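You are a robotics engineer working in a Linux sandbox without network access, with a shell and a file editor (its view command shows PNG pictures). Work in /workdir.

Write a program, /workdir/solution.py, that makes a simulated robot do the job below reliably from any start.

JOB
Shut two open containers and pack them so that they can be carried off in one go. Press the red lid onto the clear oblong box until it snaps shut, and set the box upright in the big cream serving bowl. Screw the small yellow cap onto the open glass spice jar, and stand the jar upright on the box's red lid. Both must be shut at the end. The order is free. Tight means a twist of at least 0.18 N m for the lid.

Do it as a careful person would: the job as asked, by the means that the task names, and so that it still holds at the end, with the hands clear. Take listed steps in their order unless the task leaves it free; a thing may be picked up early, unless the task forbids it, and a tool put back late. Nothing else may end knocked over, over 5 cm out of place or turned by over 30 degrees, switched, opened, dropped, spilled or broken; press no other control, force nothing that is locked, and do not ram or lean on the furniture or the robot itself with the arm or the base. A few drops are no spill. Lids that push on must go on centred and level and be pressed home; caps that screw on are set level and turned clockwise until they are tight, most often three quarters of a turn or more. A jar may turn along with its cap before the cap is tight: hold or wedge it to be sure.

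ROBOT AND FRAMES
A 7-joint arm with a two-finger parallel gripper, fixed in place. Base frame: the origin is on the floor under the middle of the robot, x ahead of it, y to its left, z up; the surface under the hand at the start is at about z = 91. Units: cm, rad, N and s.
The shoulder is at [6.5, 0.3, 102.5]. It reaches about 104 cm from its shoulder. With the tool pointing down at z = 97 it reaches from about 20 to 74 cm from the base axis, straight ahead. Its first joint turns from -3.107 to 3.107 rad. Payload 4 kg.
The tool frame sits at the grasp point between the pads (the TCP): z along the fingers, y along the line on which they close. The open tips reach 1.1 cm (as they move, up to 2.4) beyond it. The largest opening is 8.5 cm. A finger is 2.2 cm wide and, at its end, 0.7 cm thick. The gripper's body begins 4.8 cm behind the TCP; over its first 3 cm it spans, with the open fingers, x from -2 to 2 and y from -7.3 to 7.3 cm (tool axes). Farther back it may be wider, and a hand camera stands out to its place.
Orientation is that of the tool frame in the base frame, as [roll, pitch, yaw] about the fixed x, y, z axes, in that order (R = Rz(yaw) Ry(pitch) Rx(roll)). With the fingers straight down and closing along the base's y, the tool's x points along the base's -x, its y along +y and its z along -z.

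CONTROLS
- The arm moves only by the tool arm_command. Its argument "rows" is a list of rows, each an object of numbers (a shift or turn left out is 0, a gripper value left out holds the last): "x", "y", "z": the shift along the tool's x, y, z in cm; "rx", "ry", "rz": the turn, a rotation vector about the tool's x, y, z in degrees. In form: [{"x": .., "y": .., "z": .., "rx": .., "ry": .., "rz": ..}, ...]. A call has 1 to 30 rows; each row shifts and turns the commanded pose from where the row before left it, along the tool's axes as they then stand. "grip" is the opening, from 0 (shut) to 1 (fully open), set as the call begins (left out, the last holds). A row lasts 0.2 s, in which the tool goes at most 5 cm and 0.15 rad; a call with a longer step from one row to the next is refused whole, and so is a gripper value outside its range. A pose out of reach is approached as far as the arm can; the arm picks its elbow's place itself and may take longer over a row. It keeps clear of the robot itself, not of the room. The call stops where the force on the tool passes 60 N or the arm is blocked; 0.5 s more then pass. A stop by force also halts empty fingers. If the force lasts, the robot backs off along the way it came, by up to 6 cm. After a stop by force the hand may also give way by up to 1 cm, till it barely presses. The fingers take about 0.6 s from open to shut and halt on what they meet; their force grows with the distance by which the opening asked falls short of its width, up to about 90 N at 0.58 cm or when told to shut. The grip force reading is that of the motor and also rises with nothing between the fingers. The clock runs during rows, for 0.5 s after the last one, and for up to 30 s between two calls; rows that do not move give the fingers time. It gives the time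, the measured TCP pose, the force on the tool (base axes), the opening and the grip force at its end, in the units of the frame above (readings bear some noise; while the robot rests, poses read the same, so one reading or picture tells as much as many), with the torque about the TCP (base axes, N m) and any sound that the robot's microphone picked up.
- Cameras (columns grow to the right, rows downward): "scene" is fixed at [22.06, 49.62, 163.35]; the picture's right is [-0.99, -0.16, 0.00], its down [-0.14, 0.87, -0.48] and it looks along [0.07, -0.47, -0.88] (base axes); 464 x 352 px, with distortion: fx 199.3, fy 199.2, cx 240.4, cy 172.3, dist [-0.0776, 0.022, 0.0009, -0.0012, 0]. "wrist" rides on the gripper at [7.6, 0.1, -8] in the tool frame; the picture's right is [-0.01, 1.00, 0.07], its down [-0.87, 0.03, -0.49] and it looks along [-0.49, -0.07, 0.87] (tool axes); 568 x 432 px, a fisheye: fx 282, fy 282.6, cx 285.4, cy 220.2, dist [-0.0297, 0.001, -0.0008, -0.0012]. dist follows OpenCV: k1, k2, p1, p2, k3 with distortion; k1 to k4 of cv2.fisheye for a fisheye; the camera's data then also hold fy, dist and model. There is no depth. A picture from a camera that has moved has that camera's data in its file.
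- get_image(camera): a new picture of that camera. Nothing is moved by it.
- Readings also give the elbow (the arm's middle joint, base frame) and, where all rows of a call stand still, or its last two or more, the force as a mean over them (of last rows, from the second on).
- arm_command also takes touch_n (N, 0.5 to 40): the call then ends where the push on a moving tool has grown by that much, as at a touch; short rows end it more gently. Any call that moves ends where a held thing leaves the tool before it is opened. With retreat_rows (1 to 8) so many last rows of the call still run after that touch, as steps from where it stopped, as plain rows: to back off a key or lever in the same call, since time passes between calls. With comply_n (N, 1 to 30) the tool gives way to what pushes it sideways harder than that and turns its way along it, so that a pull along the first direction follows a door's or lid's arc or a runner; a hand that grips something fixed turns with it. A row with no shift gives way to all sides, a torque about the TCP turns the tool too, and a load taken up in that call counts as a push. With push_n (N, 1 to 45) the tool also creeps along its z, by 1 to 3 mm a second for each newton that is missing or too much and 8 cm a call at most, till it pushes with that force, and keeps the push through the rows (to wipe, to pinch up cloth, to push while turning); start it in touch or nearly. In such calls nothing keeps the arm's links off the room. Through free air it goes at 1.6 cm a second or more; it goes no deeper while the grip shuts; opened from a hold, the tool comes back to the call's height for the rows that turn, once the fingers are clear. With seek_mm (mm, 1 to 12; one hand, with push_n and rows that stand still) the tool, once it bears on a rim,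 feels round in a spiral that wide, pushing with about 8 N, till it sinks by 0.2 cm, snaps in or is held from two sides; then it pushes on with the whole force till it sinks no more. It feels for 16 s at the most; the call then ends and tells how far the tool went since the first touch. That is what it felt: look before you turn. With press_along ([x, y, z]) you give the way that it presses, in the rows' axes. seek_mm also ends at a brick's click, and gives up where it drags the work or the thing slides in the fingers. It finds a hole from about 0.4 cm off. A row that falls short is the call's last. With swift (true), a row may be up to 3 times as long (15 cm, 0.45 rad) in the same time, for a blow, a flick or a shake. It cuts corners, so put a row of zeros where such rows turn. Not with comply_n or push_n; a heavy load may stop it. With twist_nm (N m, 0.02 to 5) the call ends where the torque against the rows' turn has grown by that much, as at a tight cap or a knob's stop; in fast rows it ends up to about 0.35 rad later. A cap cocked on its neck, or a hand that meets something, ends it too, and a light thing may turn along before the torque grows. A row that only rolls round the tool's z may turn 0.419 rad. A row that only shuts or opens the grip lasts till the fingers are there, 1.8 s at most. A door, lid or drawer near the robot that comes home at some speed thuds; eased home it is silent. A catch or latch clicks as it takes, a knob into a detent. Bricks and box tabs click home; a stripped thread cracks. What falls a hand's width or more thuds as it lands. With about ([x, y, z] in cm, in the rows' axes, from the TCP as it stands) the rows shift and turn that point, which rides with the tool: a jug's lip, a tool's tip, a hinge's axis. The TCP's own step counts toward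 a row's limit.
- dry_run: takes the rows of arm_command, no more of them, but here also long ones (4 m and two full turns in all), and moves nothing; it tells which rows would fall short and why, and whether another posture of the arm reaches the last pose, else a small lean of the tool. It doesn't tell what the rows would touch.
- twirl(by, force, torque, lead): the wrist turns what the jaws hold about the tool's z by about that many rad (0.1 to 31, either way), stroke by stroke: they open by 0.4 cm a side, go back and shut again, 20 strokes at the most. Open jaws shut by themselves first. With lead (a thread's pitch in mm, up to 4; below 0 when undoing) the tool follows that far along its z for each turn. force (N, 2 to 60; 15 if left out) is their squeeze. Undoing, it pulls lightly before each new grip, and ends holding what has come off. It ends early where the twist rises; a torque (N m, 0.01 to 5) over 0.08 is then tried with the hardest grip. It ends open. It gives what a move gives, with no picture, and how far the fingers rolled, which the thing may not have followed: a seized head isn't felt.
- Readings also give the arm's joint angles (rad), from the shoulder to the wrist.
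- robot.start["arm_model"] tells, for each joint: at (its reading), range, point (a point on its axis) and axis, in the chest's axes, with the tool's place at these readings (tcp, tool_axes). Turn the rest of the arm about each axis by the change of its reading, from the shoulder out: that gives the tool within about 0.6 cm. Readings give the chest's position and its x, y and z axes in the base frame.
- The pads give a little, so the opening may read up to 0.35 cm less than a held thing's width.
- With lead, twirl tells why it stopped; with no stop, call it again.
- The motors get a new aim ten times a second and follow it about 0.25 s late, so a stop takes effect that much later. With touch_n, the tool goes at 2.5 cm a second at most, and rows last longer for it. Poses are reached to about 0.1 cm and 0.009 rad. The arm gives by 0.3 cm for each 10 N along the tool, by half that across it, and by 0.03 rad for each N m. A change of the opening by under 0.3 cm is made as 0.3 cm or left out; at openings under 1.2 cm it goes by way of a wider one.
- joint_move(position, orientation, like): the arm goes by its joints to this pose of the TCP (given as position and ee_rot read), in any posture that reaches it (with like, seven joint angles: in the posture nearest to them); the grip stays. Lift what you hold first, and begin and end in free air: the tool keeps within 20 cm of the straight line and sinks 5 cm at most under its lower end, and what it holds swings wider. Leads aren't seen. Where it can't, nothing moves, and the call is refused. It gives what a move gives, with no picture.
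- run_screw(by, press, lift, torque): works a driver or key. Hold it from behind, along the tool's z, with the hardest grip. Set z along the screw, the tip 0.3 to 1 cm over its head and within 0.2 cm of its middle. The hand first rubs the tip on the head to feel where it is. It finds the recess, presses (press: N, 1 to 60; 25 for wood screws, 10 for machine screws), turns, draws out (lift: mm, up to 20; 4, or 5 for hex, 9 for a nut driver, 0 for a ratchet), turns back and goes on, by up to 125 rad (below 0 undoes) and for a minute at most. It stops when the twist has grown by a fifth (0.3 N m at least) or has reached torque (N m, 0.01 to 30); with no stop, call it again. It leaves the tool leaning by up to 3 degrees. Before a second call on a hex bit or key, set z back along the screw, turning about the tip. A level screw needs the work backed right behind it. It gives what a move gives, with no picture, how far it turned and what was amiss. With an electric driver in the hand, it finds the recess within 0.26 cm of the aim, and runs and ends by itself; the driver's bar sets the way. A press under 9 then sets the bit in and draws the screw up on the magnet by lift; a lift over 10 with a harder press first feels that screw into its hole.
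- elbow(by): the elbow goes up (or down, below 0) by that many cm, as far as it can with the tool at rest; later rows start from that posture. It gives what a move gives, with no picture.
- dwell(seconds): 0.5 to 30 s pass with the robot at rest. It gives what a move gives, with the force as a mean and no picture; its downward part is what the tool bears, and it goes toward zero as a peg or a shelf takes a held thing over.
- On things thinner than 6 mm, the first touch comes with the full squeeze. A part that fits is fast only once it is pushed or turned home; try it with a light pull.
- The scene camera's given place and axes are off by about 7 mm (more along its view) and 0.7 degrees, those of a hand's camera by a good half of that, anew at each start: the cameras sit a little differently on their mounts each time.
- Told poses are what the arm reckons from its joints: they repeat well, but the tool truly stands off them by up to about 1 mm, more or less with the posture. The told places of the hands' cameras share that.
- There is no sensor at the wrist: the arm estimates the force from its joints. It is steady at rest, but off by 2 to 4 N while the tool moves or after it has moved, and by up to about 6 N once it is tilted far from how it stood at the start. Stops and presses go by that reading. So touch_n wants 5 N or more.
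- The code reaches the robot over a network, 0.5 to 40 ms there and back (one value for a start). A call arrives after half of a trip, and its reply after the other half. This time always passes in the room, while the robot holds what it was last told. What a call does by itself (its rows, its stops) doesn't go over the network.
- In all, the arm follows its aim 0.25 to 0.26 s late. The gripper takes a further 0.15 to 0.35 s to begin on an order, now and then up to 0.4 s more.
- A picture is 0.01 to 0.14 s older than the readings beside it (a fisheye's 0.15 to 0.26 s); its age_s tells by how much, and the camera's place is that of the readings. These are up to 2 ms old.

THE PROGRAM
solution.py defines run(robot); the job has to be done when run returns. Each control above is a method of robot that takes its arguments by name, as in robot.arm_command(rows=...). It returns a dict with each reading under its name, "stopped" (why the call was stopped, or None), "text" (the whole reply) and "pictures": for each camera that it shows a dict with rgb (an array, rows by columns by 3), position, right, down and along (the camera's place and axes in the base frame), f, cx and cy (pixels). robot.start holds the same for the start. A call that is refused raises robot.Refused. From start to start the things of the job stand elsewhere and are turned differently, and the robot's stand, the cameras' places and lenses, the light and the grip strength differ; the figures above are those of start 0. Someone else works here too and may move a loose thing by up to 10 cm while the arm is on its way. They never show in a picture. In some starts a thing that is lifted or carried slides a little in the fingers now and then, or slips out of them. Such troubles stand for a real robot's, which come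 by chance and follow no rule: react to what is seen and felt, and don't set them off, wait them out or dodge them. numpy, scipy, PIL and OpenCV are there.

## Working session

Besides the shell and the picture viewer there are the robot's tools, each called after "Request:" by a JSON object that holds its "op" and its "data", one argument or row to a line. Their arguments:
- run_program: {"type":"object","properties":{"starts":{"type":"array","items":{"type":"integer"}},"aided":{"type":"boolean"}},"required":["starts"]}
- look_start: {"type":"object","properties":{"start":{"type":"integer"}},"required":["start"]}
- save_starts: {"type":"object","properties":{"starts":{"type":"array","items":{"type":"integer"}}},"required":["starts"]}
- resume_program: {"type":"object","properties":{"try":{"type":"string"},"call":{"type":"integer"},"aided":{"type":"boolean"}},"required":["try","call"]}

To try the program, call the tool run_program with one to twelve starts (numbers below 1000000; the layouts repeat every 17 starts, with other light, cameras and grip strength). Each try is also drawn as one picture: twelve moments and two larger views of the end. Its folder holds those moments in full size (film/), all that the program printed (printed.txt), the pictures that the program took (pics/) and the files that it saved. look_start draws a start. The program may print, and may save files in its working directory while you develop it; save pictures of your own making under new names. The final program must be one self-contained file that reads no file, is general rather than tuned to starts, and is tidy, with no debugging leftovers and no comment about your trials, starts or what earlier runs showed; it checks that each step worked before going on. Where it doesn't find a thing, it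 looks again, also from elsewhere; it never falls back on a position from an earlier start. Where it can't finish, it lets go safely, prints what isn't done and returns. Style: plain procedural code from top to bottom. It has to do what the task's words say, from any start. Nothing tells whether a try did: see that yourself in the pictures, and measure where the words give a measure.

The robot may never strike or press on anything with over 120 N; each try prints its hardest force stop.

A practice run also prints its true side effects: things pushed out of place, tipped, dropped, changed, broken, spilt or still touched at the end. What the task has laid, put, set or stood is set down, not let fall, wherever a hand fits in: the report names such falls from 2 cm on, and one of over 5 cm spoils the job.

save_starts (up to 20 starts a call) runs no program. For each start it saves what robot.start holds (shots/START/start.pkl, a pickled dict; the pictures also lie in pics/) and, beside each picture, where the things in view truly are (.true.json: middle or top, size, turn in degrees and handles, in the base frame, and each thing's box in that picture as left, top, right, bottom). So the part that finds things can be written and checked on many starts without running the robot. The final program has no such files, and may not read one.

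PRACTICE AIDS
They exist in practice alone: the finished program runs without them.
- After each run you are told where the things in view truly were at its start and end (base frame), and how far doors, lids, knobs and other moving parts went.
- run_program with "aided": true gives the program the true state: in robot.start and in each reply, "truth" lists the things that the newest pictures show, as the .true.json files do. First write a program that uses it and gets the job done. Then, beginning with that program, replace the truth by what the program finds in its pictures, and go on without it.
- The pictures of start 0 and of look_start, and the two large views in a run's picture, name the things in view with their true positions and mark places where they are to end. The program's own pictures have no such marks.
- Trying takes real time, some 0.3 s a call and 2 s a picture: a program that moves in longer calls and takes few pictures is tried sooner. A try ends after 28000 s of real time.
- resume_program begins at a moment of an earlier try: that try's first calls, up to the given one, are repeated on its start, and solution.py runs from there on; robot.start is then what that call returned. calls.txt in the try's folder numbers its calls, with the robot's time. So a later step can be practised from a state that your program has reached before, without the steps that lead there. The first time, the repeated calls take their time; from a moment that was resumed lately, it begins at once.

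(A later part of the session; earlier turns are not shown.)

```bash
cd /workdir && cat src/4_look.py
```

```text
# ---------------------------------------------------------------- looking

AREA = ((35, -62), (86, 55))
# The hand's bearing and distance from the shoulder, its lean and its turn for each picture of the counter.
SURVEY = ((36, 44, 17, 0), (12, 44, 17, 0), (-12, 44, 17, 0), (-36, 44, 17, 0), (-36, 58, 17, -65),
          (-8, 58, 17, -65), (-24, 68, 30, 0), (-2, 68, 30, 0), (-4, 58, 17, 65), (26, 58, 17, 65))
SLACK = {"lid": (2, 2, 2, 10, 5, 5, 0.2, 0.2), "box": (1, 1, 0, 5, 0, 0, 0.2, 0.2), "cap": (2, 2, 0, 0, 0, 0, 0.1, 0.1),
         "jar": (0.5, 0.5, 0, 0, 0, 0, 0, 0), "bowl": (2, 2, 1, 0, 0, 0, 0.4, 0.4)}
LEAST_SCORE = {"lid": 0.15, "box": 0.25, "cap": 0.3, "jar": 0.28, "bowl": 0.55}
LEAST_SHARE = {"lid": 0.75, "box": 0.68, "cap": 0.4, "jar": 0.4, "bowl": 0.6}


def snap(robot):
    load = shell(arm["held"], held_pose(arm["tcp"], arm["tool"])) if arm["held"] else None
    picture = robot.get_image(camera="wrist")["pictures"]["wrist"]
    dev_picture(picture, load) #D
    return make_view(picture, arm["tcp"], arm["tool"], arm["width"], load)


def leaning(angle, lean, turn):
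    return pointing(angle, lean) @ turned(UP, -turn)


def unwind(robot):
    """Bring the arm high over the counter into a posture with the elbow up and the wrist in mid range."""
    rise(robot, max(world["counter"] + 30 - arm["tcp"][2], 0), 2.0)
    angle = bearing(arm["tcp"] - SHOULDER)
    place = np.r_[(SHOULDER + 42 * heading(angle))[:2], world["counter"] + 30]
    read(robot.joint_move(position=place.tolist(), like=[float(np.radians(angle)), 0.3, 0, 1.3, 0, 1.5, 0],
                          orientation=Rotation.from_matrix(pointing(angle, 15)).as_euler("xyz").tolist()))


def survey(robot, shift=0):
    """Pictures of the whole counter."""
    unwind(robot)
    views = []
    for angle, radius, lean, turn in SURVEY:
        place = SHOULDER + radius * heading(angle + shift)
        travel(robot, np.r_[place[:2], world["counter"] + 28], leaning(angle + shift, lean, turn))
        views.append(snap(robot))
    return views


def look_at(robot, kind, turn):
    """A picture from close above a thing."""
    target, points = things[kind][:3] - tall[kind] / 2 * axes_of(things[kind])[:, 2], obstacles()
    angle, lowest = bearing(target - SHOULDER), max(world["counter"] + 22.5, things[kind][2] + 11 + SHAPE[kind][0] / 2)
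    eye, sight = np.array([8.0, 0.0, -8.0]), np.array([-0.42 if kind == "jar" else -0.16, 0.0, 1.0])
    options = []
    for height, lean in product(lowest + np.arange(0, 12, 2), range(0, 60, 3)):
        tool = leaning(angle, lean, turn)
        tcp = target - tool @ (eye + sight * (target[2] - height - tool[2] @ eye) / (tool[2] @ sight))
        options.append((0.05 * height + 0.02 * lean + strain(tcp, tool) + crowded(tcp, tool, points), tcp, tool))
    travel(robot, *min(options, key=lambda option: option[0])[1:])
    return snap(robot)


def taken_places(kind):
    """Places where a pale or brown thing can't be, as another thing stands there."""
    return [(things["bowl"], SHAPE["bowl"][0])] if kind in ("box", "jar") else []


def refine(kind, guesses, views):
    """The thing's exact pose near the best of these rough ones, or None if its outline isn't there."""
    spans = (1.5, 0.9, 0.5, 0.3) if kind == "lid" else (0.7, 0.5, 0.3)
    matches = [fit({kind: pose}, {kind: SLACK[kind]}, views, spans) for pose in guesses]
    found, _, share = max(matches, key=lambda match: match[2][kind])
    dev_pose("refine share %.2f" % share[kind], kind, found[kind]) #D
    return found[kind] if share[kind] > LEAST_SHARE[kind] else None


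def seek(kind, views, low, high, ruled_out=()):
    """The best match for a thing between two corners, at any height at which it may have come to rest."""
    heights = {"lid": (2.7, 5, 7, 9.5, 12), "cap": (1.8, 4, 6, 8, 10.4, 13, 16, 19)}.get(kind, [HEIGHT[kind]])
    skip = taken_places(kind) + list(ruled_out)
    return max((search(kind, views, low, high, world["counter"] + height, skip) for height in heights),
               key=lambda match: match[1])


def look_alikes(kind, pose):
    """The poses that a rough match can't tell apart: the jar's many rings, the loose lid's two faces."""
    if kind == "jar":
        return [pose] + [upright(pose[:3] + heading(angle), pose[2]) for angle in range(0, 360, 45)]
    return [pose, overturned(pose, SKIRT)] if tall[kind] == HEIGHT["lid"] else [pose]


def spot(kind, views):
    """The thing's pose if the pictures show it anywhere near where it is expected, or None."""
    guess = things[kind]
    pose, score = seek(kind, views, np.minimum(guess[:2], AREA[1]) - 14, np.minimum(guess[:2] + 14, AREA[1]))
    print("   spot", kind, round(score, 2)) #D
    if score < LEAST_SCORE[kind]:
        return None
    if kind in ("lid", "cap"):
        (level, level_gain), *tilted = (fit_tumbled(kind, pose, views, most_tilt) for most_tilt in (1, 92, -92))
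        pose, gain = max(tilted, key=lambda match: match[1])
        if max(gain, level_gain) <= 0:
            return None
        jar_stands = tall[kind] == SHUT_JAR and tilt_of(guess) < 5 and np.linalg.norm(level[:3] - guess[:3]) < 1.2
        if jar_stands or tilt_of(pose) < 5 or gain < (1.08 if kind == "cap" else 1.01) * level_gain:
            pose = upright(level, guess[2] if abs(level[2] - guess[2]) < 1 else level[2], level[3])
        elif tilt_of(pose) > (TIPPED if kind == "cap" else 60):
            return pose
    return refine(kind, look_alikes(kind, pose), views)


def locate(robot, kind):
    """Look closely at a thing from two sides. Where it isn't found, survey the counter anew."""
    ruled_out, overview = [], []
    for attempt in range(5):
        turn = (70 if arm["roll"] > 0 else -70) * (1 - 0.08 * attempt)
        guess, pose = things[kind], spot(kind, [look_at(robot, kind, turn), look_at(robot, kind, -turn)])
        if pose is None:
            print("TROUBLE lost sight of", kind, DEV["truth"].get(kind)) #D
            if attempt > 1: raise SystemExit #D
            overview = survey(robot, 6 * (-1) ** attempt)
            things[kind] = seek(kind, overview, *AREA, ruled_out)[0]
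            ruled_out.append((things[kind], 5))
        else:
            things[kind] = pose if tilt_of(pose) > 2.5 else upright(pose, pose[2], pose[3])
            if tilt_of(pose) > 5: print("CHECK tilted", kind, pose[:3], round(tilt_of(pose)), DEV["truth"].get(kind)) #D
        if overview:
            map_counter(overview)
        if pose is not None and apart(pose, guess) < 4:
            return things[kind]
    raise Trouble(f"the {kind} is nowhere to be seen")


def still_there(kind, view):
    """Whether the thing is where it was last seen, as far as this picture can tell."""
    known = things[kind]
    if np.linalg.norm(np.linspace(view["eye"], known[:3], 20)[:-3, None] - obstacles(kind, arm["held"]), axis=2).min() < 1.5:
        print("CHECK hidden", kind) #D
        return True
    if kind == "jar":
        there = search(kind, [view], known[:2] - 0.6, known[:2] + 0.7, known[2])[1] > LEAST_SCORE[kind]
    else:
        pose = refine(kind, [known], [view])
        play = 1.2 if kind == "bowl" else 0.6
        there = pose is not None and apart(pose, known) < play and abs(wrap(pose[3] - known[3])) < 2.5
    if there != dev_unmoved(kind) and DEV["truth"] or not there: print("CHECK", there, kind, "truly unmoved" if dev_unmoved(kind) else "truly moved") #D
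    return there


def look_round(robot, *kinds):
    """Make sure that these things have not been moved into the way."""
    for kind in kinds:
        if not still_there(kind, look_at(robot, kind, 0)):
            locate(robot, kind)


def gold_of_cap(views):
    """How strong the cap's yellow is in this light."""
    shades = [sample(view["gold"] * view["open"], project(view, things["cap"][None, None, :3])).item() for view in views]
    return np.clip(np.median([shade for shade in shades if shade > 0.3] or [world["gold"]]), 0.45, 1.3)


def take_stock(robot):
    """Find the things, the counter and the clutter, and how the camera sits on the hand."""
    for shift in (0, 6, -6):
        views = survey(robot, shift)
        rough = {kind: search(kind, views, *AREA, world["counter"] + HEIGHT[kind])[0] for kind in ("lid", "cap", "bowl")}
        slack = {kind: (2, 2, 2, SLACK[kind][3], 0, 0, *SLACK[kind][6:]) for kind in rough}
        found, mount, share = fit(rough, slack, views, (1.5, 0.9, 0.5, 0.3), (0.4, 0.4, 0.4, 0.5, 0.5, 0.5))
        if share["lid"] > 0.7:
            things.update(found)
            world.update(mount=mount, counter=found["lid"][2] - HEIGHT["lid"])
            world["gold"] = gold_of_cap(views)
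            for kind in ("box", "jar"):
                things[kind] = search(kind, views, *AREA, world["counter"] + HEIGHT[kind], taken_places(kind))[0]
            map_counter(views)
            set_counter(world["counter"])
            for kind in things: dev_pose("survey", kind, things[kind]) #D
            for kind in ("jar", "box"):
                locate(robot, kind)
            return
    raise Trouble("the lid is nowhere to be seen")


def set_counter(height):
    """Take over a better measure of the counter's height."""
    change = height - world["counter"]
    world["counter"] = height
    world["mount"][2] -= change
    world["clutter"][:, 2] += change
    for kind, pose in things.items():
        pose[2] = height + tall[kind]
```

```bash
cd /workdir && cat src/6_jar.py
```

```text
# ---------------------------------------------------------------- the jar

PROP = 39    # the jar's lean when it lies crosswise in the open box
# The arm's own friction counts as up to 0.2 N m, so that much more is asked for than the 0.18 N m that are tight.
TWISTS = (0.5, 0.38)
# The cap has a millimetre of play on the neck. Where it lands on the lip, it is lifted and tried this far aside.
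CAP_SHIFTS = [radius * heading(angle) for radius, every in ((0, 360), (0.13, 60), (0.26, 36)) for angle in range(0, 360, every)]


def on_side(standing):
    """Poses in which the cap, or the capped jar, lies at this place, each with what speaks against it."""
    middle = np.r_[standing[:2], world["counter"] + 2.05]
    turns = [turned(UP, bearing(middle - SHOULDER) + side) @ turned((0, 1, 0), 89) for side in (90, -90)]
    return [(3.0, pose_from(middle + tall["cap"] / 2 * axes[:, 2], axes)) for axes in turns]


def find_cap(robot):
    """Find the cap, or the capped jar, set it upright if it has fallen over, and feel how high its top is."""
    for _ in range(4):
        if tilt_of(locate(robot, "cap")) < TIPPED:
            height = touch_top(robot, "cap")
            rise(robot, HOVER)
            if height > HEIGHT["cap"] - 0.35:
                return height
            things["cap"][2] = world["counter"] + HEIGHT["cap"]
            bring(robot, "cap", on_side(handy_place("cap", things["cap"])))
            things["cap"] = overturned(things["cap"], HEIGHT["cap"])
        standing = handy_place("cap", things["cap"])
        bring(robot, "cap", [(0, standing)] + on_side(standing))
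    raise Trouble("the cap does not stay upright")


def choose_crosswise(kind, hold):
    """What speaks against the best two grips on a round thing, its pose turned for the first, and the angle to the second."""
    points = obstacles(kind)
    turns = [upright(things[kind], things[kind][2], yaw) for yaw in range(0, 450, 15)]
    costs = [awkwardness(pose, hold, points, HOVER) + 0.001 * abs(posture(*hand_on(pose, hold))[2]) for pose in turns]
    cost, first, steps = min((max(costs[first:first + steps + 1]) + 0.1 * (6 - steps) ** 2, first, steps)
                             for first, steps in product(range(24), (6, 4, 3, 0)))
    print("centre cost", kind, round(cost, 2), 15 * steps) #D
    return cost, turns[first], 15 * steps


def centre(robot, kind, hold):
    """Grip a round thing twice, crosswise if there is room, which tells exactly where its middle is."""
    _, pose, angle = choose_crosswise(kind, hold)
    things[kind] = pose
    reach_round(robot, kind, hold)
    for turn in sorted({0, angle}):
        arm["held"], hold = None, hold._replace(axes=pointing(turn))
        set_opening(robot, hold.opening)
        settle(robot, *hand_on(pose, hold), 0.08)
        close_on(robot, kind, hold)
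        jaws = arm["tool"][:, 1]
        pose[:3] += jaws * (jaws @ (arm["tcp"] - pose[:3]))
    dev_pose("centred", kind, pose) #D
    arm["hold"] = hold_of(pose)


def lay_cap(robot):
    """Set the cap level onto the jar's neck."""
    if find_cap(robot) > HEIGHT["jar"]:
        make_handy(robot, "cap")
    locate(robot, "jar")
    look_round(robot, "bowl", "lid", "box")
    if unhandy("jar") or choose_crosswise("jar", by_body())[0] > 2:
        make_handy(robot, "jar")
    centre(robot, "jar", by_body())
    release(robot)
    centre(robot, "cap", BY_CAP)
    on_lip = upright(things["jar"], world["counter"] + HEIGHT["jar"] + HEIGHT["cap"])
    on_lip = handiest(on_lip, 15, arm["hold"], obstacles("jar", "cap"))[1]
    carry(robot, on_lip, HOVER)
    see_hold(snap(robot))
    tcp, tool = hand_on(on_lip, arm["hold"], 0.4)
    for shift in CAP_SHIFTS:
        settle(robot, tcp + shift, tool, (0.04, 0.04, 0.15))
        if not feel(robot, -2.4 * UP):
            raise Trouble("the jar is not under the cap")
        dev_state("CHECK cap touch" if shift.any() else "cap touch") #D
        check_hold()
        if arm["tcp"][2] < tcp[2] - 1:
            break
        rise(robot, tcp[2] - arm["tcp"][2], 0.2)
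    else:
        raise Trouble("the cap does not go onto the neck")
    release(robot)
    tall["cap"] = SHUT_JAR
    del things["jar"]


def free_sweep():
    """The yaws, from first to last, through which the hand can turn the cap clockwise where it is."""
    tcp, points = hand_on(things["cap"], BY_CAP)[0], obstacles("cap")
    yaws = bearing(tcp - SHOULDER) + np.arange(110, -111, -10)
    free = [min(room(tcp, pointing(yaw), BY_CAP.opening, points)) > 2 for yaw in yaws]
    runs = [[yaw for yaw, _ in run] for clear, run in groupby(zip(yaws, free), lambda pair: pair[1]) if clear]
    return max(runs, key=len, default=[])


def screw_down(robot):
    """Run the cap down its thread, pressing the jar on the counter so that it stands still."""
    loose = find_cap(robot)
    if apart(things["cap"], SHOULDER) > 62 or len(free_sweep()) < 7:
        make_handy(robot, "cap")
    yaws = free_sweep()
    if len(yaws) < 4:
        raise Trouble("there is no room to turn the cap")
    things["cap"][3] = yaws[0]
    reach_round(robot, "cap", BY_CAP)
    for stroke in range(int(np.ceil(400 / (yaws[0] - yaws[-1])))):
        tcp, arm["held"] = arm["tcp"], None
        set_opening(robot, BY_CAP.opening)
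        follow(robot, swing((tcp, arm["tool"]), (tcp, pointing(yaws[0])), 2))
        settle(robot, tcp, pointing(yaws[0]), 0.07)
        close_on(robot, "cap", BY_CAP)
        set_opening(robot, 0)
        read(robot.arm_command(rows=[{"rz": 10.0}] * (len(yaws) - 1), push_n=30 if stroke else 18, twist_nm=0.5))
        dev_state("stroke") #D
        ease_off(robot)
    release(robot)
    if touch_top(robot, "cap") > max(SHUT_JAR + 0.12, loose - 0.15):
        raise Trouble("the cap has not run down its thread")
    rise(robot, HOVER)


def in_box(box, side, lean, turn=0.0, lift=0.8):
    """The capped jar's pose over the box's floor, leaning towards one of its long sides."""
    yaw = box[3] + side
    axes = turned(UP, yaw) @ turned((0, 1, 0), lean) @ turned(UP, turn)
    foot = np.r_[box[:2], world["counter"] + FLOOR + lift + 2.12 * np.sin(np.radians(lean))]
    return pose_from(foot - 0.05 * lean * heading(yaw) + SHUT_JAR * axes[:, 2], axes)


def wedgings(box):
    """The holds and sides for wedging the jar in the box at this pose, each with what speaks against it."""
    options, points = [], obstacles("cap", "box")
    for lean, camera, side in product((30, 20), (1, -1), (90, -90)):
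        hold = by_cap(lean, 0.95, camera)
        poses = in_box(box, side, 0, 0, HEIGHT["box"] - 1), in_box(box, side, PROP, 15), in_box(box, side, PROP, -15)
        cost = sum(awkwardness(pose, hold._replace(opening=hold.width), points, HOVER) for pose in poses)
        options.append((cost + 0.02 * (30 - lean), hold, side))
    return options


def choose_wedging(robot):
    """The best hold and side for wedging the jar. The box is moved first if the hand has no room or reach there."""
    def drawback(box):
        return 3 * min(cost for cost, _, _ in wedgings(box))

    if drawback(things["box"]) > 6 or unhandy("box"):
        bring(robot, "box", [(0, handy_place("box", things["box"], drawback))])
        locate(robot, "box")
    options = [(cost, *handiest(things["cap"], 15, hold, obstacles("cap")), hold, side)
               for cost, hold, side in wedgings(things["box"])]
    print("   choose wedging", [round(float(o[0] + o[1]), 1) for o in options]) #D
    things["cap"], hold, side = min(options, key=lambda option: option[0] + option[1])[2:]
    return hold, side


def twist_wedged(robot, side, twist):
    """Press the jar into the box and turn the cap. Tells whether the twist grew by as much as asked."""
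    hold = arm["hold"]
    glide(robot, *hand_on(in_box(things["box"], side, PROP, 15), hold), 0.5)
    read(robot.arm_command(rows=[{}] * 10, push_n=42, press_along=(-UP @ arm["tool"]).tolist()))
    dev_state("wedged") #D
    clockwise = dict(zip(("rx", "ry", "rz"), (-UP @ hold.axes).tolist()))
    reply = read(robot.arm_command(rows=[clockwise] * 30, about=((-UP - hold.place) @ hold.axes).tolist(), twist_nm=twist))
    print("CHECK twist" if twist < 0.5 else "twist", twist, (reply["stopped"] or "no stop")[:34], reply.get("heard") or ""); dev_state("twisted") #D
    check_hold()
    ease_off(robot)
    rise(robot, 0.8)
    return "torque grew" in str(reply["stopped"]) and arm["width"] < hold.width + 0.15


def find_shut_jar(robot):
    find_cap(robot)
    if outside_of("box", things["box"], things["cap"][:3]) < 3:
        make_handy(robot, "cap")


def twist_in_box(robot):
    """Wedge the jar in the open box, with its foot against one side and its body on the other's rim, and twist."""
    find_shut_jar(robot)
    locate(robot, "box")
    hold, side = choose_wedging(robot)
    reach_round(robot, "cap", hold)
    close_on(robot, "cap", hold)
    carry_over(robot, "box", in_box(things["box"], side, 0, 0, HEIGHT["box"] + 1))
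    leans = [hand_on(in_box(things["box"], side, lean), hold) for lean in np.linspace(0, PROP, 14)]
    if glide(robot, *leans[0], 0.5, touch_n=12):
        raise Trouble("the jar does not go into the box")
    set_opening(robot, 0)
    follow(robot, leans)
    world["tight"] = any(twist_wedged(robot, side, twist) for twist in TWISTS)
    glide(robot, *leans[-1], 0.5)
    follow(robot, leans[::-1])
    rise(robot, HEIGHT["box"])
    put_back(robot)


def tighten(robot):
    """Glass turns too easily on the counter, so the last twist is given in the box."""
    for _ in range(2):
        if not world["tight"]:
            twist_in_box(robot)
    find_shut_jar(robot)
```

```bash
cd /workdir && sed -n 105,120p runs/073_start82/log.txt | cut -c1-220; echo ------81; grep -n -B4 -A1 -E "TROUBLE" runs/073_start81/log.txt | cut -c1-230; echo -----86;  grep -n -B3 -A1 -E "TROUBLE" runs/073_start86/log.txt | cut -c1-230
```

```text
  pressed t 564.0 [50.24  3.59  8.72] F [-1.9, 0.3, 24.5] Mz 0.01 w 0.0 q7 2 [ 0.02 -0.  ] ('box', [50.2, 3.6, 94.4], 76.0, 0) ('lid', [50.2, 3.6, 97.3], -104.0, 0) 
   spot bowl 0.82
 #51 refine share 0.93 bowl [ 48.62 -48.86 101.08] err [-0.18 -0.06 -0.22 -0.  ] [ 0.    0.   -0.02 -0.03] tilt 0
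   spot lid 1.0
   tumbled lid [ 50.23   3.73  97.22 149.81   0.7  105.58] 0.53 21867
   tumbled lid [ 50.16   3.71  97.14 156.4    2.96  98.4 ] 0.54 21845
   tumbled lid [ 50.22   3.71  97.19 155.38  -1.   -80.29] 0.53 21866
 #53 refine share 0.74 lid [50.19  3.7  98.26] err [-0.1  -0.04  0.16 -1.3 ] [-0.04  0.14 -0.02 -0.02] tilt 0
TROUBLE lost sight of lid {'name': 'lid', 'centre': [50.2, 3.6, 97.3], 'size': [17.0, 9.8, 1.7], 'yaw': -104.0, 'tilt': 0, 'foot_top_z': [96.4, 98.1]}
   spot lid 1.0
   tumbled lid [ 50.21   3.66  97.18 186.67   0.7   68.7 ] 0.53 21919
   tumbled lid [ 50.17   3.71  97.18 155.85   2.17  99.54] 0.54 21910
   tumbled lid [ 50.21   3.69  97.13 149.86  -1.87 -74.7 ] 0.53 21902
 #65 refine share 0.79 lid [50.17  3.67 98.14] err [-0.06 -0.05  0.04 -1.14] [-0.07  0.37  0.02  0.02] tilt 0
   choose lid [0.7, 11.8, 0.5, 10.6, 2.3, 13.2, 2.1, 11.9, 1.2, 12.7, 0.9, 11.7]
 #66 refine share 1.00 lid [50.27  3.54 98.07] err [ 0.05  0.08 -0.03 -0.48] [1.34 0.44 0.05 0.05] tilt 0
------81
100- #48    expected lid [ 64.22   5.18 100.39] err [ 0.07 -0.21 -0.81  0.22] [7.77 0.   0.   0.  ] tilt 8
101-   SLID lid [0.03 0.02 0.28] tilt 4 t 548.4 w 1.21
102-   SLID lid [ 0.02 -0.08  0.36] tilt 9 t 552.6 w 0.99
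103-   !! t 552.6 ['stopped in row 20: the held thing left the tool; the commanded pose is now the measured one']
104:TROUBLE shut_box stopped in row 20: the held thing left the tool; the commanded pose is now the measured one
105-  trouble t 552.6 [61.35 -4.06  9.56] F [0.0, -0.1, 2.3] Mz -0.08 w 0.99 q7 -4 [-0.01 -0.12] ('box', [62.6, 1.0, 93.1], -14.0, 0) ('jar', [54.2, -7.9, 95.0], 131.0, 0) ('lid', [62.5, 0.6, 96.6], -14.0, 9) ('cap', [54.2, -7.9, 
--
114-  touch lid 7.31 t 589.4 [62.87  2.22  9.69] F [-1.2, 0.5, 2.0] Mz 0.06 w 0.0 q7 -14 [-0.   -0.19] ('box', [62.6, 1.0, 93.1], -14.0, 0) ('lid', [62.5, 0.6, 96.6], -14.0, 9) stopped in row 25: the force on the tool chan
115-   gripped lid 1.2 1.21 13.2
116- #52 refine share 0.89 box [62.37  0.83 96.04] err [ 0.18  0.23 -0.06 -1.3 ] [ 0.    0.   -0.01  0.  ] tilt 0
117-CHECK False box truly unmoved
118:TROUBLE shut_box the box has moved
119-  trouble t 600.2 [63.79  3.67 11.85] F [0.4, 1.3, -1.5] Mz -0.07 w 1.21 q7 -24 [-0.    0.14] ('box', [62.6, 1.0, 93.1], -14.0, 0) ('lid', [62.6, -0.7, 99.7], -14.0, 10) 
--
132-   gripped lid 1.2 1.21 13.4
133-   SLID lid [-0.01  0.16  0.21] tilt 4 t 673.0 w 1.21
134- #58 refine share 0.71 box [62.36  0.73 96.04] err [ 0.15  0.34 -0.06 -4.3 ] [0.   0.   0.09 0.03] tilt 0
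135-CHECK False box truly unmoved
136:TROUBLE shut_box the box has moved
137-  trouble t 676.1 [61.36  4.3  11.83] F [1.0, 1.0, -1.8] Mz 0.04 w 1.21 q7 143 [-0.   -0.14] ('box', [62.6, 1.0, 93.1], -14.0, 0) ('lid', [62.1, -0.6, 99.3], 165.0, 5) 
--
151-  touch lid 2.68 t 739.5 [ 67.18 -12.55   4.65] F [-1.5, 0.0, 0.5] Mz 0.07 w 0.0 q7 -6 [ 0. -0.] ('lid', [67.3, -12.4, 91.9], -14.0, 0) stopped in row 26: the force on the tool chan
152-   gripped lid 1.2 1.21 14.1
153-   SLID lid [ 0.54  2.04 11.5 ] tilt 0 t 750.0 w 0.99
154-   !! t 750.0 ['stopped in row 8: the held thing left the tool; the commanded pose is now the measured one']
155:TROUBLE shut_box stopped in row 8: the held thing left the tool; the commanded pose is now the measured one
156-  trouble t 750.0 [ 66.57 -16.57  16.2 ] F [1.3, 0.0, 1.3] Mz -0.07 w 0.99 q7 -1 [0. 0.] ('lid', [65.8, -14.0, 91.9], -17.0, 0) stopped in row 8: the held thing left the too
--
171-   stage False [0.   0.   0.94] 0.0 1 box [63.5, 1.2, 93.1] 0 1.21
172-  released t 818.1 [66.66  4.8  10.46] F [-1.1, -0.9, 0.1] Mz -0.14 w 2.55 q7 -21 [-0.04  0.03] ('box', [63.5, 1.2, 93.1], -14.0, 0) ('lid', [63.5, 1.2, 96.1], -14.0, 0) 
173- #70 refine share 1.00 lid [63.52  0.98 96.57] err [-0.08  0.21 -0.33 -0.55] [ 0.06 -0.27  0.08 -0.01] tilt 0
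174-CHECK False lid truly unmoved
175:TROUBLE shut_box the lid has moved
176-  trouble t 822.4 [62.98  1.29 11.11] F [-0.6, -0.4, 1.5] Mz 0.05 w 0.0 q7 23 [0. 0.] ('box', [63.5, 1.2, 93.1], -14.0, 0) ('lid', [63.5, 1.2, 96.1], -14.0, 0) 
-----86
60-  CHECK cap touch t 340.9 [ 59.96 -20.35  12.58] F [0.1, 1.9, -0.2] Mz 0.13 w 3.93 q7 19 [-0. -0.] ('jar', [60.1, -20.1, 95.9], 74.0, 0) ('cap', [60.0, -20.4, 101.8], -76.0, 0) stopped in row 13: the force on the tool chan
61-  CHECK cap touch t 346.4 [ 60.13 -20.39  12.55] F [-0.5, 1.7, 0.1] Mz 0.17 w 3.93 q7 19 [-0. -0.] ('jar', [60.1, -20.1, 95.8], 74.0, 0) ('cap', [60.2, -20.4, 101.8], -76.0, 0) stopped in row 13: the force on the tool chan
62-  CHECK cap touch t 351.4 [ 60.21 -20.27  12.56] F [-0.7, 0.7, 1.6] Mz 0.27 w 3.93 q7 19 [0. 0.] ('jar', [60.1, -20.1, 95.8], 74.0, 0) ('cap', [60.3, -20.3, 101.8], -76.0, 0) stopped in row 13: the force on the tool chan
63:TROUBLE lay_cap the cap does not go onto the neck
64-  trouble t 352.6 [ 60.23 -20.27  12.95] F [-0.3, 0.0, 0.1] Mz 0.22 w 3.93 q7 19 [0. 0.] ('jar', [60.1, -20.1, 95.8], 74.0, 0) ('cap', [60.3, -20.3, 102.1], -76.0, 0) 
--
172-   gripped lid 1.2 1.19 17.7
173-   SLID lid [-2.06  4.61  9.68] tilt 1 t 912.8 w 0.92
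174-   !! t 912.8 ['heard: thud', 'stopped in row 8: the held thing left the tool; the commanded pose is now the measured one']
175:TROUBLE shut_box stopped in row 8: the held thing left the tool; the commanded pose is now the measured one
176-  trouble t 912.8 [46.26 14.85 14.65] F [0.0, 1.9, 0.3] Mz 0.14 w 0.92 q7 -75 [-0.   -0.01] ('lid', [45.0, 16.6, 93.0], -65.0, 1) stopped in row 8: the held thing left the too
--
193-   gripped lid 1.2 1.19 19.8
194-   SLID lid [ 0.98 -2.71  6.12] tilt 13 t 987.1 w 0.96
195-   !! t 987.1 ['stopped in row 4: the held thing left the tool; the commanded pose is now the measured one']
196:TROUBLE shut_box stopped in row 4: the held thing left the tool; the commanded pose is now the measured one
197-  trouble t 987.1 [40.81 14.61 10.73] F [-0.1, 2.5, -0.1] Mz 0.18 w 0.96 q7 84 [0. 0.] ('lid', [41.9, 16.2, 92.7], -57.0, 13) stopped in row 4: the held thing left the too
```

```bash
cd /workdir && cat dev/show.py; cat dev/t16.py; python dev/show.py 2 073_start82:51,52 073_start81:51,57
```

```text
import sys, pickle, numpy as np, cv2
out=[]
for a in sys.argv[2:]:
    d,ix=a.split(':'); L=pickle.load(open('/workdir/runs/%s/views.pkl'%d,'rb'))
    for i in ix.split(','):
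        im=L[int(i)-1 if int(i)>0 else int(i)]['pic']['rgb'].copy(); cv2.putText(im,d+' #'+i,(5,15),0,.5,(255,255,0),1); out.append(im)
c=int(sys.argv[1])
while len(out)%c: out.append(out[0]*0)
cv2.imwrite('/workdir/dev/show.png',np.vstack([np.hstack(out[i:i+c]) for i in range(0,len(out),c)])[...,::-1])
exec(open('/workdir/dev/off.py').read().replace('if not l.endswith("#D")','if not l.endswith("#D") or "tumbled" in l or "spot" in l'))
ims=[]
for run,idx in [(a.split(':')[0],eval(a.split(':')[1]+',')) for a in sys.argv[2:]]:
    L=pickle.load(open('runs/%s/views.pkl'%run,'rb')); gold_for(L)
    for i in idx:
        l=L[i-1]; world.update(mount=l['mount'],counter=l['counter']); things.clear(); things.update(l['things']); tall.update(l['tall'])
        V=[view_of(x) for x in L[i-2:i]]; q=spot(sys.argv[1],V); print(run,i,q)
        for v,x in zip(V,L[i-2:i]):
            a=x['pic']['rgb'].copy()
            if q is not None:
                for p in project(v,shell(sys.argv[1],q)): cv2.circle(a,tuple(p.astype(int).tolist()),1,(0,0,255),-1)
            m=(np.dstack([v['shows'][sys.argv[1]]]*2+[.5*(1-v['open'])+.5*v['glare']])*255).astype(np.uint8)
            ims.append(cv2.resize(np.vstack([a,m]),None,fx=.7,fy=.7,interpolation=cv2.INTER_AREA))
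cv2.imwrite('dev/show.png',np.hstack(ims[:4])[...,::-1])
```

```bash
cd /workdir && cat src/2_vision.py
```

```text
# ---------------------------------------------------------------- pictures

def camera_of(view, mount=None):
    """The hand camera's place and axes, corrected for how it truly sits on its bracket."""
    mount = world["mount"] if mount is None else mount
    eye = view["eye"] + view["tool"] @ mount[:3]
    return eye, turned(mount[3:], 1.0) @ view["axes"]


def project(view, points, mount=None):
    eye, axes = camera_of(view, mount)
    q = (points - eye) @ axes.T
    radius = np.hypot(q[..., 0], q[..., 1]) + 1e-9
    angle = np.arctan2(radius, q[..., 2])
    bent = angle * np.polyval(np.r_[view["dist"][3::-1], 1.0], np.minimum(angle, 1.4) ** 2)
    return view["middle"] + view["focal"] * q[..., :2] * (bent / radius)[..., None]


def sample(image, pixels):
    return cv2.remap(image, pixels.astype(np.float32), None, cv2.INTER_LINEAR)


def disc(radius):
    return cv2.getStructuringElement(cv2.MORPH_ELLIPSE, (2 * radius + 1, 2 * radius + 1))


def grown(mask, radius):
    return cv2.dilate(mask.astype(np.uint8), disc(radius)) > 0


def shadow(view, points):
    """True on the pixels that a convex body with these corners covers."""
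    mask = np.zeros(view["grey"].shape, np.uint8)
    corners = np.round(8 * project(view, points)).astype(np.int32)
    return cv2.fillConvexPoly(mask, cv2.convexHull(corners), 1, shift=3) > 0


def open_sight(view, tcp, width, load):
    """1 where the picture shows the room; 0 on the hand, on its load and outside the lens circle."""
    rows, columns = view["grey"].shape
    hidden = np.ones((rows, columns), np.uint8)
    cv2.circle(hidden, tuple(int(c) for c in view["middle"]), int(0.49 * columns), 0, -1)
    hidden[[0, -1]] = hidden[:, [0, -1]] = 1
    half, tip = width / 2, tip_reach(width)
    finger = [(1.1, half, tip), (1.1, half + 0.8, tip), (1.1, half + 1.7, tip - 1.5),
              (1.1, half, tip - 4), (1.1, half + 1.9, tip - 4)]
    links = [(1.9, half + 0.2, tip - 3.8), (1.9, half + 3.4, tip - 3.8), (1.9, 0.9, -7), (1.9, 7.4, -7)]
    for part in (finger, links):
        for side in (1, -1):
            corners = np.array([(face * x, side * y, z) for x, y, z in part for face in (1, -1)])
            between = (corners[:, None] + corners[None]).reshape(-1, 3) / 2
            hidden |= shadow(view, tcp + between @ view["tool"].T)
    if load is not None:
        hidden |= shadow(view, load)
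    return (~grown(hidden, 7)).astype(np.float32)


def make_view(picture, tcp, tool, width, load=None):
    rgb = cv2.GaussianBlur(picture["rgb"].astype(np.float32), (0, 0), 0.8) + 8
    red, green, blue = cv2.split(np.log(rgb))
    view = {"eye": np.array(picture["position"], float), "tool": tool,
            "axes": np.array([picture["right"], picture["down"], picture["along"]], float),
            "focal": np.array([picture["f"], picture.get("fy", picture["f"])]),
            "middle": np.array([picture["cx"], picture["cy"]]), "dist": np.array(picture["dist"], float),
            "colour": np.log(rgb), "grey": (red + green + blue) / 3,
            "red": red - green - 0.5 * np.maximum(green - blue, 0)}
    view["open"] = open_sight(view, tcp, width, load)
    view["edges"] = cv2.morphologyEx(view["grey"], cv2.MORPH_GRADIENT, np.ones((3, 3), np.uint8)) > 0.12
    plain = (view["open"] > 0) & (view["red"] < 0.3)
    lit = plain & (view["grey"] >= np.percentile(view["grey"][plain], 55))
    view["counter"] = counter = np.median(view["colour"][lit], axis=0)
    warm, yellow = (hue - np.median(hue[lit]) for hue in (red - green, green - blue))
    view["glare"] = (green > counter[1]) & (yellow > 0.06)
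    greens = grown((yellow > 0.25 * world["gold"]) & (warm + 0.15 * (red - counter[0]) < -0.1) & (warm < 0), 5)
    view["gold"] = (yellow - np.maximum(warm, 0)) * np.minimum(1.1 * np.exp(green - counter[1]), 1)
    golden = np.clip((view["gold"] / world["gold"] - 0.22) / 0.19, 0, 1) * ~greens
    view["shows"] = {"lid": np.clip((view["red"] - 0.25) / 0.2, 0, 1),
                     "cap": cv2.morphologyEx(cv2.morphologyEx(golden, cv2.MORPH_OPEN, disc(2)), cv2.MORPH_CLOSE, disc(9)),
                     "spice": np.clip((warm + yellow - 0.18) / 0.15, 0, 1) * (warm > 0) * (warm < yellow + 0.12)}
    r, g, b = cv2.split(np.exp(view["colour"] - counter))
    view["lid"], view["cap"] = r - g, g - b
    return view


# ---------------------------------------------------------------- finding things

def evidence(kind, view, grid, cell):
    """What speaks for a thing on a level grid, the lie of edges and its colour, and how much each cell counts."""
    pixels = project(view, grid)
    weight, colour = sample(view["open"], pixels), np.zeros(grid.shape[:2])
    if kind in ("lid", "cap"):
        return sample(view["shows"][kind], pixels)[..., None], weight
    if kind == "jar":
        rays = grid - SPICE * UP - view["eye"]
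        past_cap = np.linalg.norm(np.cross(things["cap"][:3] - UP - view["eye"], rays), axis=2) / np.linalg.norm(rays, axis=2)
        colour = sample(view["shows"]["spice"], project(view, grid - SPICE * UP)) * (past_cap > 2.6)
    weight *= sample((~grown(view["red"] > 0.4, 6)).astype(np.float32), pixels)
    grey = cv2.GaussianBlur(sample(view["grey"], pixels), (0, 0), 0.8)
    gx, gy = cv2.Sobel(grey, -1, 1, 0), cv2.Sobel(grey, -1, 0, 1)
    edges = np.dstack([gx * gx - gy * gy, 2 * gx * gy]) / (gx * gx + gy * gy + 0.005)[..., None]
    return np.dstack([cv2.GaussianBlur(edges, (0, 0), 0.24 / cell), colour]), weight


def stencils(kind, yaw, cell):
    """The patterns that a thing's parts leave in its evidence; a perfect match scores 1."""
    a, b, r = SHAPE[kind]
    reach = int((np.hypot(a - r, b - r) + r + 2.6) / cell)
    x, y = np.meshgrid(*[np.arange(-reach, reach + 1) * cell] * 2)
    c, s, _ = heading(yaw)
    x, y = c * x + s * y, c * y - s * x
    u, v = np.abs(x) - (a - r), np.abs(y) - (b - r)
    outside = np.hypot(np.maximum(u, 0), np.maximum(v, 0)) + np.minimum(np.maximum(u, v), 0) - r
    inner, outer = outside < 0, (outside > 1.2) & (outside < 2.4)
    patch = (inner / inner.sum() - outer / outer.sum())[..., None]
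    if kind in ("lid", "cap"):
        return [patch]
    ny, nx = np.gradient(outside, cell)
    band = np.exp(-0.5 * (outside / (0.6 * cell)) ** 2)
    sides = [band * ((u > v) == end) * ((x if end else y) * sign > 0) for end in (0, 1) for sign in (1, -1)]
    rims = [np.dstack([nx * nx - ny * ny, 2 * nx * ny, 0 * x]) * (side / side.sum())[..., None]
            for side in ([band] if kind == "bowl" else sides)]
    return rims + [patch * (0, 0, 1)] * (4 if kind == "jar" else 0)


def search(kind, views, low, high, top, skip=()):
    """The best match for a thing between two corners: its rough pose and its score."""
    cell = {"lid": 0.4, "bowl": 0.4}.get(kind, 0.2)
    level = top - {"lid": 0.7, "cap": 0.6, "bowl": 0}.get(kind, FLANGE)
    border = len(stencils(kind, 0, cell)[0]) // 2
    xs, ys = (np.arange(low[i] - border * cell, high[i] + border * cell, cell) for i in (0, 1))
    grid = np.dstack(np.meshgrid(xs, ys, [level]))
    total, count = 0, 0
    for view in views:
        found, weight = evidence(kind, view, grid, cell)
        ray = view["eye"] - grid
        weight = weight * (ray[..., 2] / np.linalg.norm(ray, axis=2)) ** 2
        total, count = total + found * weight[..., None], count + weight[..., None]
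    mean = (total / np.maximum(count, min(0.3 * len(views), 1))).astype(np.float32)
    if kind == "box":
        mean /= np.sqrt(cv2.GaussianBlur((mean ** 2).sum(2), (0, 0), 1.5 / cell))[..., None] * 2 + 0.2
    middles = grid[border:-border, border:-border]
    allowed = np.ones(middles.shape[:2], bool)
    for place, radius in skip:
        allowed &= apart(middles, place) > radius
    best, pose = -np.inf, None
    for yaw in np.arange(0, 180, {"box": 3, "lid": 5}.get(kind, 180)):
        parts = [cv2.matchTemplate(mean, part.astype(np.float32), cv2.TM_CCORR) for part in stencils(kind, yaw, cell)]
        score = np.prod(np.maximum(parts, 0.01), axis=0) ** (1 / len(parts))
        score[~allowed] = -1
        at = np.unravel_index(np.argmax(score), score.shape)
        if score[at] > best:
            best, pose = float(score[at]), upright(middles[at], top, yaw)
    return pose, best


def silhouette(kind, pose, eye):
    """The points of a thing that form its outline from this eye, in its own axes, and their normals."""
    points, normals = ring(kind, 32 if kind in ("cap", "jar") else 96)
    levels = {"lid": [(0.4, 0), (0.12, 0.12), (0, 0.4), (0, SKIRT)],
              "cap": [(0.1, 0), (0, 0.1), (0, HEIGHT["cap"])], "box": [(0, FLANGE)], "jar": [(0, 0.4)]}.get(kind, [(0, 0)])
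    rings = [points - inset * normals - depth * UP for inset, depth in levels]
    if kind == "lid":
        tab = (np.abs(points[:, 1:2]) < 2.7)
        rings.append(np.where(tab, points + 0.05 * normals - (SKIRT + TAB) * UP, rings[-1]))
    rings = np.array(rings)
    ray = rings - (eye - pose[:3]) @ axes_of(pose)
    outermost = np.argmax((ray * normals).sum(2) / np.maximum(np.abs(ray[..., 2]), 0.1), axis=0)
    return rings[outermost, np.arange(len(points))], normals


def placed(pose, points, normals):
    return pose[:3] + (points + normals * [pose[6], pose[7], 0]) @ axes_of(pose).T


def trace(kind, pose, view, span):
    """Look across the expected outline, up to span to each side, for the true one in a picture."""
    points, normals = silhouette(kind, pose, camera_of(view)[0])
    expected = project(view, placed(pose, points, normals))
    outward = (project(view, placed(pose, points + 0.1 * normals, normals)) - expected) / 0.1
    along = project(view, placed(pose, points + 0.1 * np.cross(UP, normals), normals)) - expected
    across = along[:, ::-1] * [1, -1] / np.linalg.norm(along, axis=1, keepdims=True)
    offsets = np.arange(-span - 0.6, span + 0.61, 0.04)
    lines = expected[:, None] + offsets[None, :, None] * outward[:, None]
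    image = view[{"lid": "lid", "cap": "cap", "bowl": "colour"}.get(kind, "grey")]
    spread = (-3, -2, -1, 0, 1, 2, 3) if kind in ("box", "bowl") else (-1, 0, 1)
    profile = np.mean([sample(image, lines + k * along[:, None]) for k in spread], axis=0)
    profile = cv2.GaussianBlur(profile, (21, 1), 2.2)
    slope = np.gradient(profile, 0.04, axis=1)
    if kind == "bowl":
        strength, least = np.linalg.norm(slope, axis=2), 0.2
    elif kind in ("box", "jar"):
        strength, least = np.gradient(slope, 0.04, axis=1) * (-1 if kind == "box" else 1), 0.4
    else:
        strength, least = -slope, 0.2
    near = np.exp(-0.5 * (offsets / span) ** 2) * (np.abs(offsets) <= span)
    crest = (strength >= np.roll(strength, 1, axis=1)) & (strength >= np.roll(strength, -1, axis=1))
    peak = np.clip(np.argmax(strength * crest * near, axis=1), 1, len(offsets) - 2)
    before, at, after = (strength[np.arange(len(peak)), peak + k] for k in (-1, 0, 1))
    shift = offsets[peak] + 0.02 * (after - before) / np.maximum(2 * at - before - after, 1e-6)
    seen = expected + shift[:, None] * outward
    visible = sample(view["open"], expected[None])[0] > 0.99
    good = visible & (at > least) & (near[peak] > 0)
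    good[good] &= sample(view["open"], np.clip(seen, -9, 9999)[None])[0][good] > 0.99
    return {"view": view, "points": points[good], "normals": normals[good], "seen": seen[good],
            "across": across[good], "visible": int(visible.sum())}


def misfit(traced, pose, mount=None):
    pixels = project(traced["view"], placed(pose, traced["points"], traced["normals"]), mount)
    return ((pixels - traced["seen"]) * traced["across"]).sum(1)


def facing(views, pose):
    """The views that look steeply enough on this place."""
    return [v for v in views if apart(v["eye"], pose) < 0.85 * (v["eye"][2] - pose[2])]


def fit(poses, slack, views, spans=(0.9, 0.5, 0.3), mount_slack=(0,) * 6):
    """Fit the things' outlines, and the camera's mount if it has slack, to the pictures.

    slack tells for each figure of each pose how far it may be off; 0 keeps it fixed.
    Returns the poses, the mount and for each thing the share of its outline that matches.
    """
    kinds = list(poses)
    first = np.concatenate([world["mount"]] + [poses[kind] for kind in kinds])
    scale = np.concatenate([mount_slack] + [slack[kind] for kind in kinds]).astype(float)
    free = scale > 0

    def unpack(steps):
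        full = first.copy()
        full[free] += steps * scale[free]
        return dict(zip(kinds, full[6:].reshape(-1, 8))), full[:6]

    def residuals(steps):
        now, mount = unpack(steps)
        errors = np.concatenate([[]] + [misfit(t, now[kind], mount) for kind, t in traces])
        return np.r_[np.sign(errors) * np.sqrt(np.log1p((errors / soft) ** 2)), steps]

    steps = np.zeros(free.sum())
    for span in spans:
        now, mount = unpack(steps)
        kept, world["mount"], soft = world["mount"], mount, max(0.8, 3 * span)
        traces = [(kind, trace(kind, now[kind], view, span)) for kind in kinds
                  for view in (facing(views, now[kind]) or views)]
        world["mount"] = kept
        steps = least_squares(residuals, steps, diff_step=None, max_nfev=15).x
    now, mount = unpack(steps)
    share = {}
    for kind in kinds:
        own = [t for k, t in traces if k == kind]
        matched = sum((np.abs(misfit(t, now[kind], mount)) < 1.6).sum() for t in own)
        share[kind] = matched / max(sum(t["visible"] for t in own), 12)
    return now, mount, share


def fit_tumbled(kind, near, views, most_tilt):
    """The pose in which the lid or the cap best covers its colour in the pictures, and how much it covers."""
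    head, hem, foot = (ring(kind, 24)[0] - depth * UP for depth in (0, SKIRT, tall[kind]))
    on_jar = tall[kind] == SHUT_JAR
    colours = [np.maximum(view["shows"][kind] - 0.45, view["glare"] - 1.0) * view["open"] for view in views]
    glass = [(0.02 - 0.04 * grown(~grown(view["edges"], 8), 10)) * view["open"] for view in views]

    def top_and_axes(figures):
        axes = Rotation.from_euler("ZYZ", figures[3:], degrees=True).as_matrix()
        return figures[:3] + SKIRT / 2 * axes[:, 2], axes

    def covered(top, axes, lower, gains):
        masks = [shadow(view, top + np.vstack([head, lower]) @ axes.T) for view in views]
        for view, mask in zip(views, masks):
            if on_jar and lower is hem and (top - view["eye"]) @ axes[:, 2] > SKIRT:
                mask &= ~shadow(view, top + hem @ axes.T)
        return np.concatenate([gain[mask] for mask, gain in zip(masks, gains)])

    def cost(figures):
        top, axes = top_and_axes(figures)
        sunk = max(world["counter"] - top[2] - (np.vstack([head, foot if kind == "cap" else hem]) @ axes[2]).min(), 0)
        jar = covered(top, axes, foot, glass).sum() if on_jar else 0
        return 500 * sunk - covered(top, axes, hem, colours).sum() - jar

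    bounds = [(near[0] - 4, near[0] + 4), (near[1] - 4, near[1] + 4), (max(near[2] - 7, world["counter"]), near[2] + 3),
              (near[3] - 20, near[3] + 200), sorted((0, most_tilt)), (-135, 135) if kind == "lid" else (89.9, 90.1)]
    standing = np.r_[near[:3] - SKIRT / 2 * UP, near[3] + 90, 0, 90]
    best = differential_evolution(cost, bounds, x0=standing, maxiter=80, tol=0.002, polish=False, seed=0).x
    gains = covered(*top_and_axes(best), hem, colours)
    print("   tumbled", kind, best, "%.2f %.0f" % (gains.mean(), gains.sum())) #D
    return pose_from(*top_and_axes(best)), gains.sum() * (gains.sum() > 0.25 * np.count_nonzero(gains))


def bare_counter(view):
    """1 where the picture shows nothing but the counter, lit or in shadow."""
    change = view["colour"] - view["counter"]
    shade = change.mean(2)
    tint = np.abs(change - shade[..., None]).max(2)
    smooth = ~grown((shade < -0.9) | (tint > 0.22) | view["edges"], 13)
    count, patches = cv2.connectedComponents(smooth.astype(np.uint8))
    alike = [n for n in range(1, count) if np.median((shade - 2 * tint)[patches == n]) > -0.5]
    return view["open"] * grown(np.isin(patches, alike), 12)


def map_counter(views):
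    """Carve away all space through which bare counter is seen; what is left standing is clutter."""
    grid = np.dstack(np.meshgrid(np.arange(25.0, 96), np.arange(-70.0, 61), [world["counter"]]))
    masks = [bare_counter(view) for view in views]
    layers = []
    for height in range(TALLEST):
        free, sightings = 0, 0
        for view, mask in zip(views, masks):
            pixels = project(view, grid + height * UP)
            free, sightings = free + (sample(mask, pixels) > 0.9), sightings + sample(view["open"], pixels)
        if height == 0:
            agreed = free > np.maximum(0.5 * sightings, 1)
            first = grid[np.arange(len(grid)), np.argmax(agreed, axis=1)][agreed.any(1)]
            world["edge"] = theilslopes(first[:, 0], first[:, 1], method="joint")[:2]
            world["bare"] = grid[free > 0]
            covered = (free == 0) & (sightings > 0.5) & (from_edge(grid) > 3)
            standing = grown(~grown(~covered, 1), 1)
        standing = standing & (free == 0)
        layers.append(grid[standing] + height * UP)
    clutter = np.vstack(layers[1:])
    for kind, pose in things.items():
        beside = apart(clutter[:, None], shell(kind, pose)).min(1) > (3.0 if kind == "jar" else 1.5)
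        clutter = clutter[beside & (outside_of(kind, upright(pose, pose[2], pose[3]), clutter) > 0)]
    world["clutter"] = clutter
```

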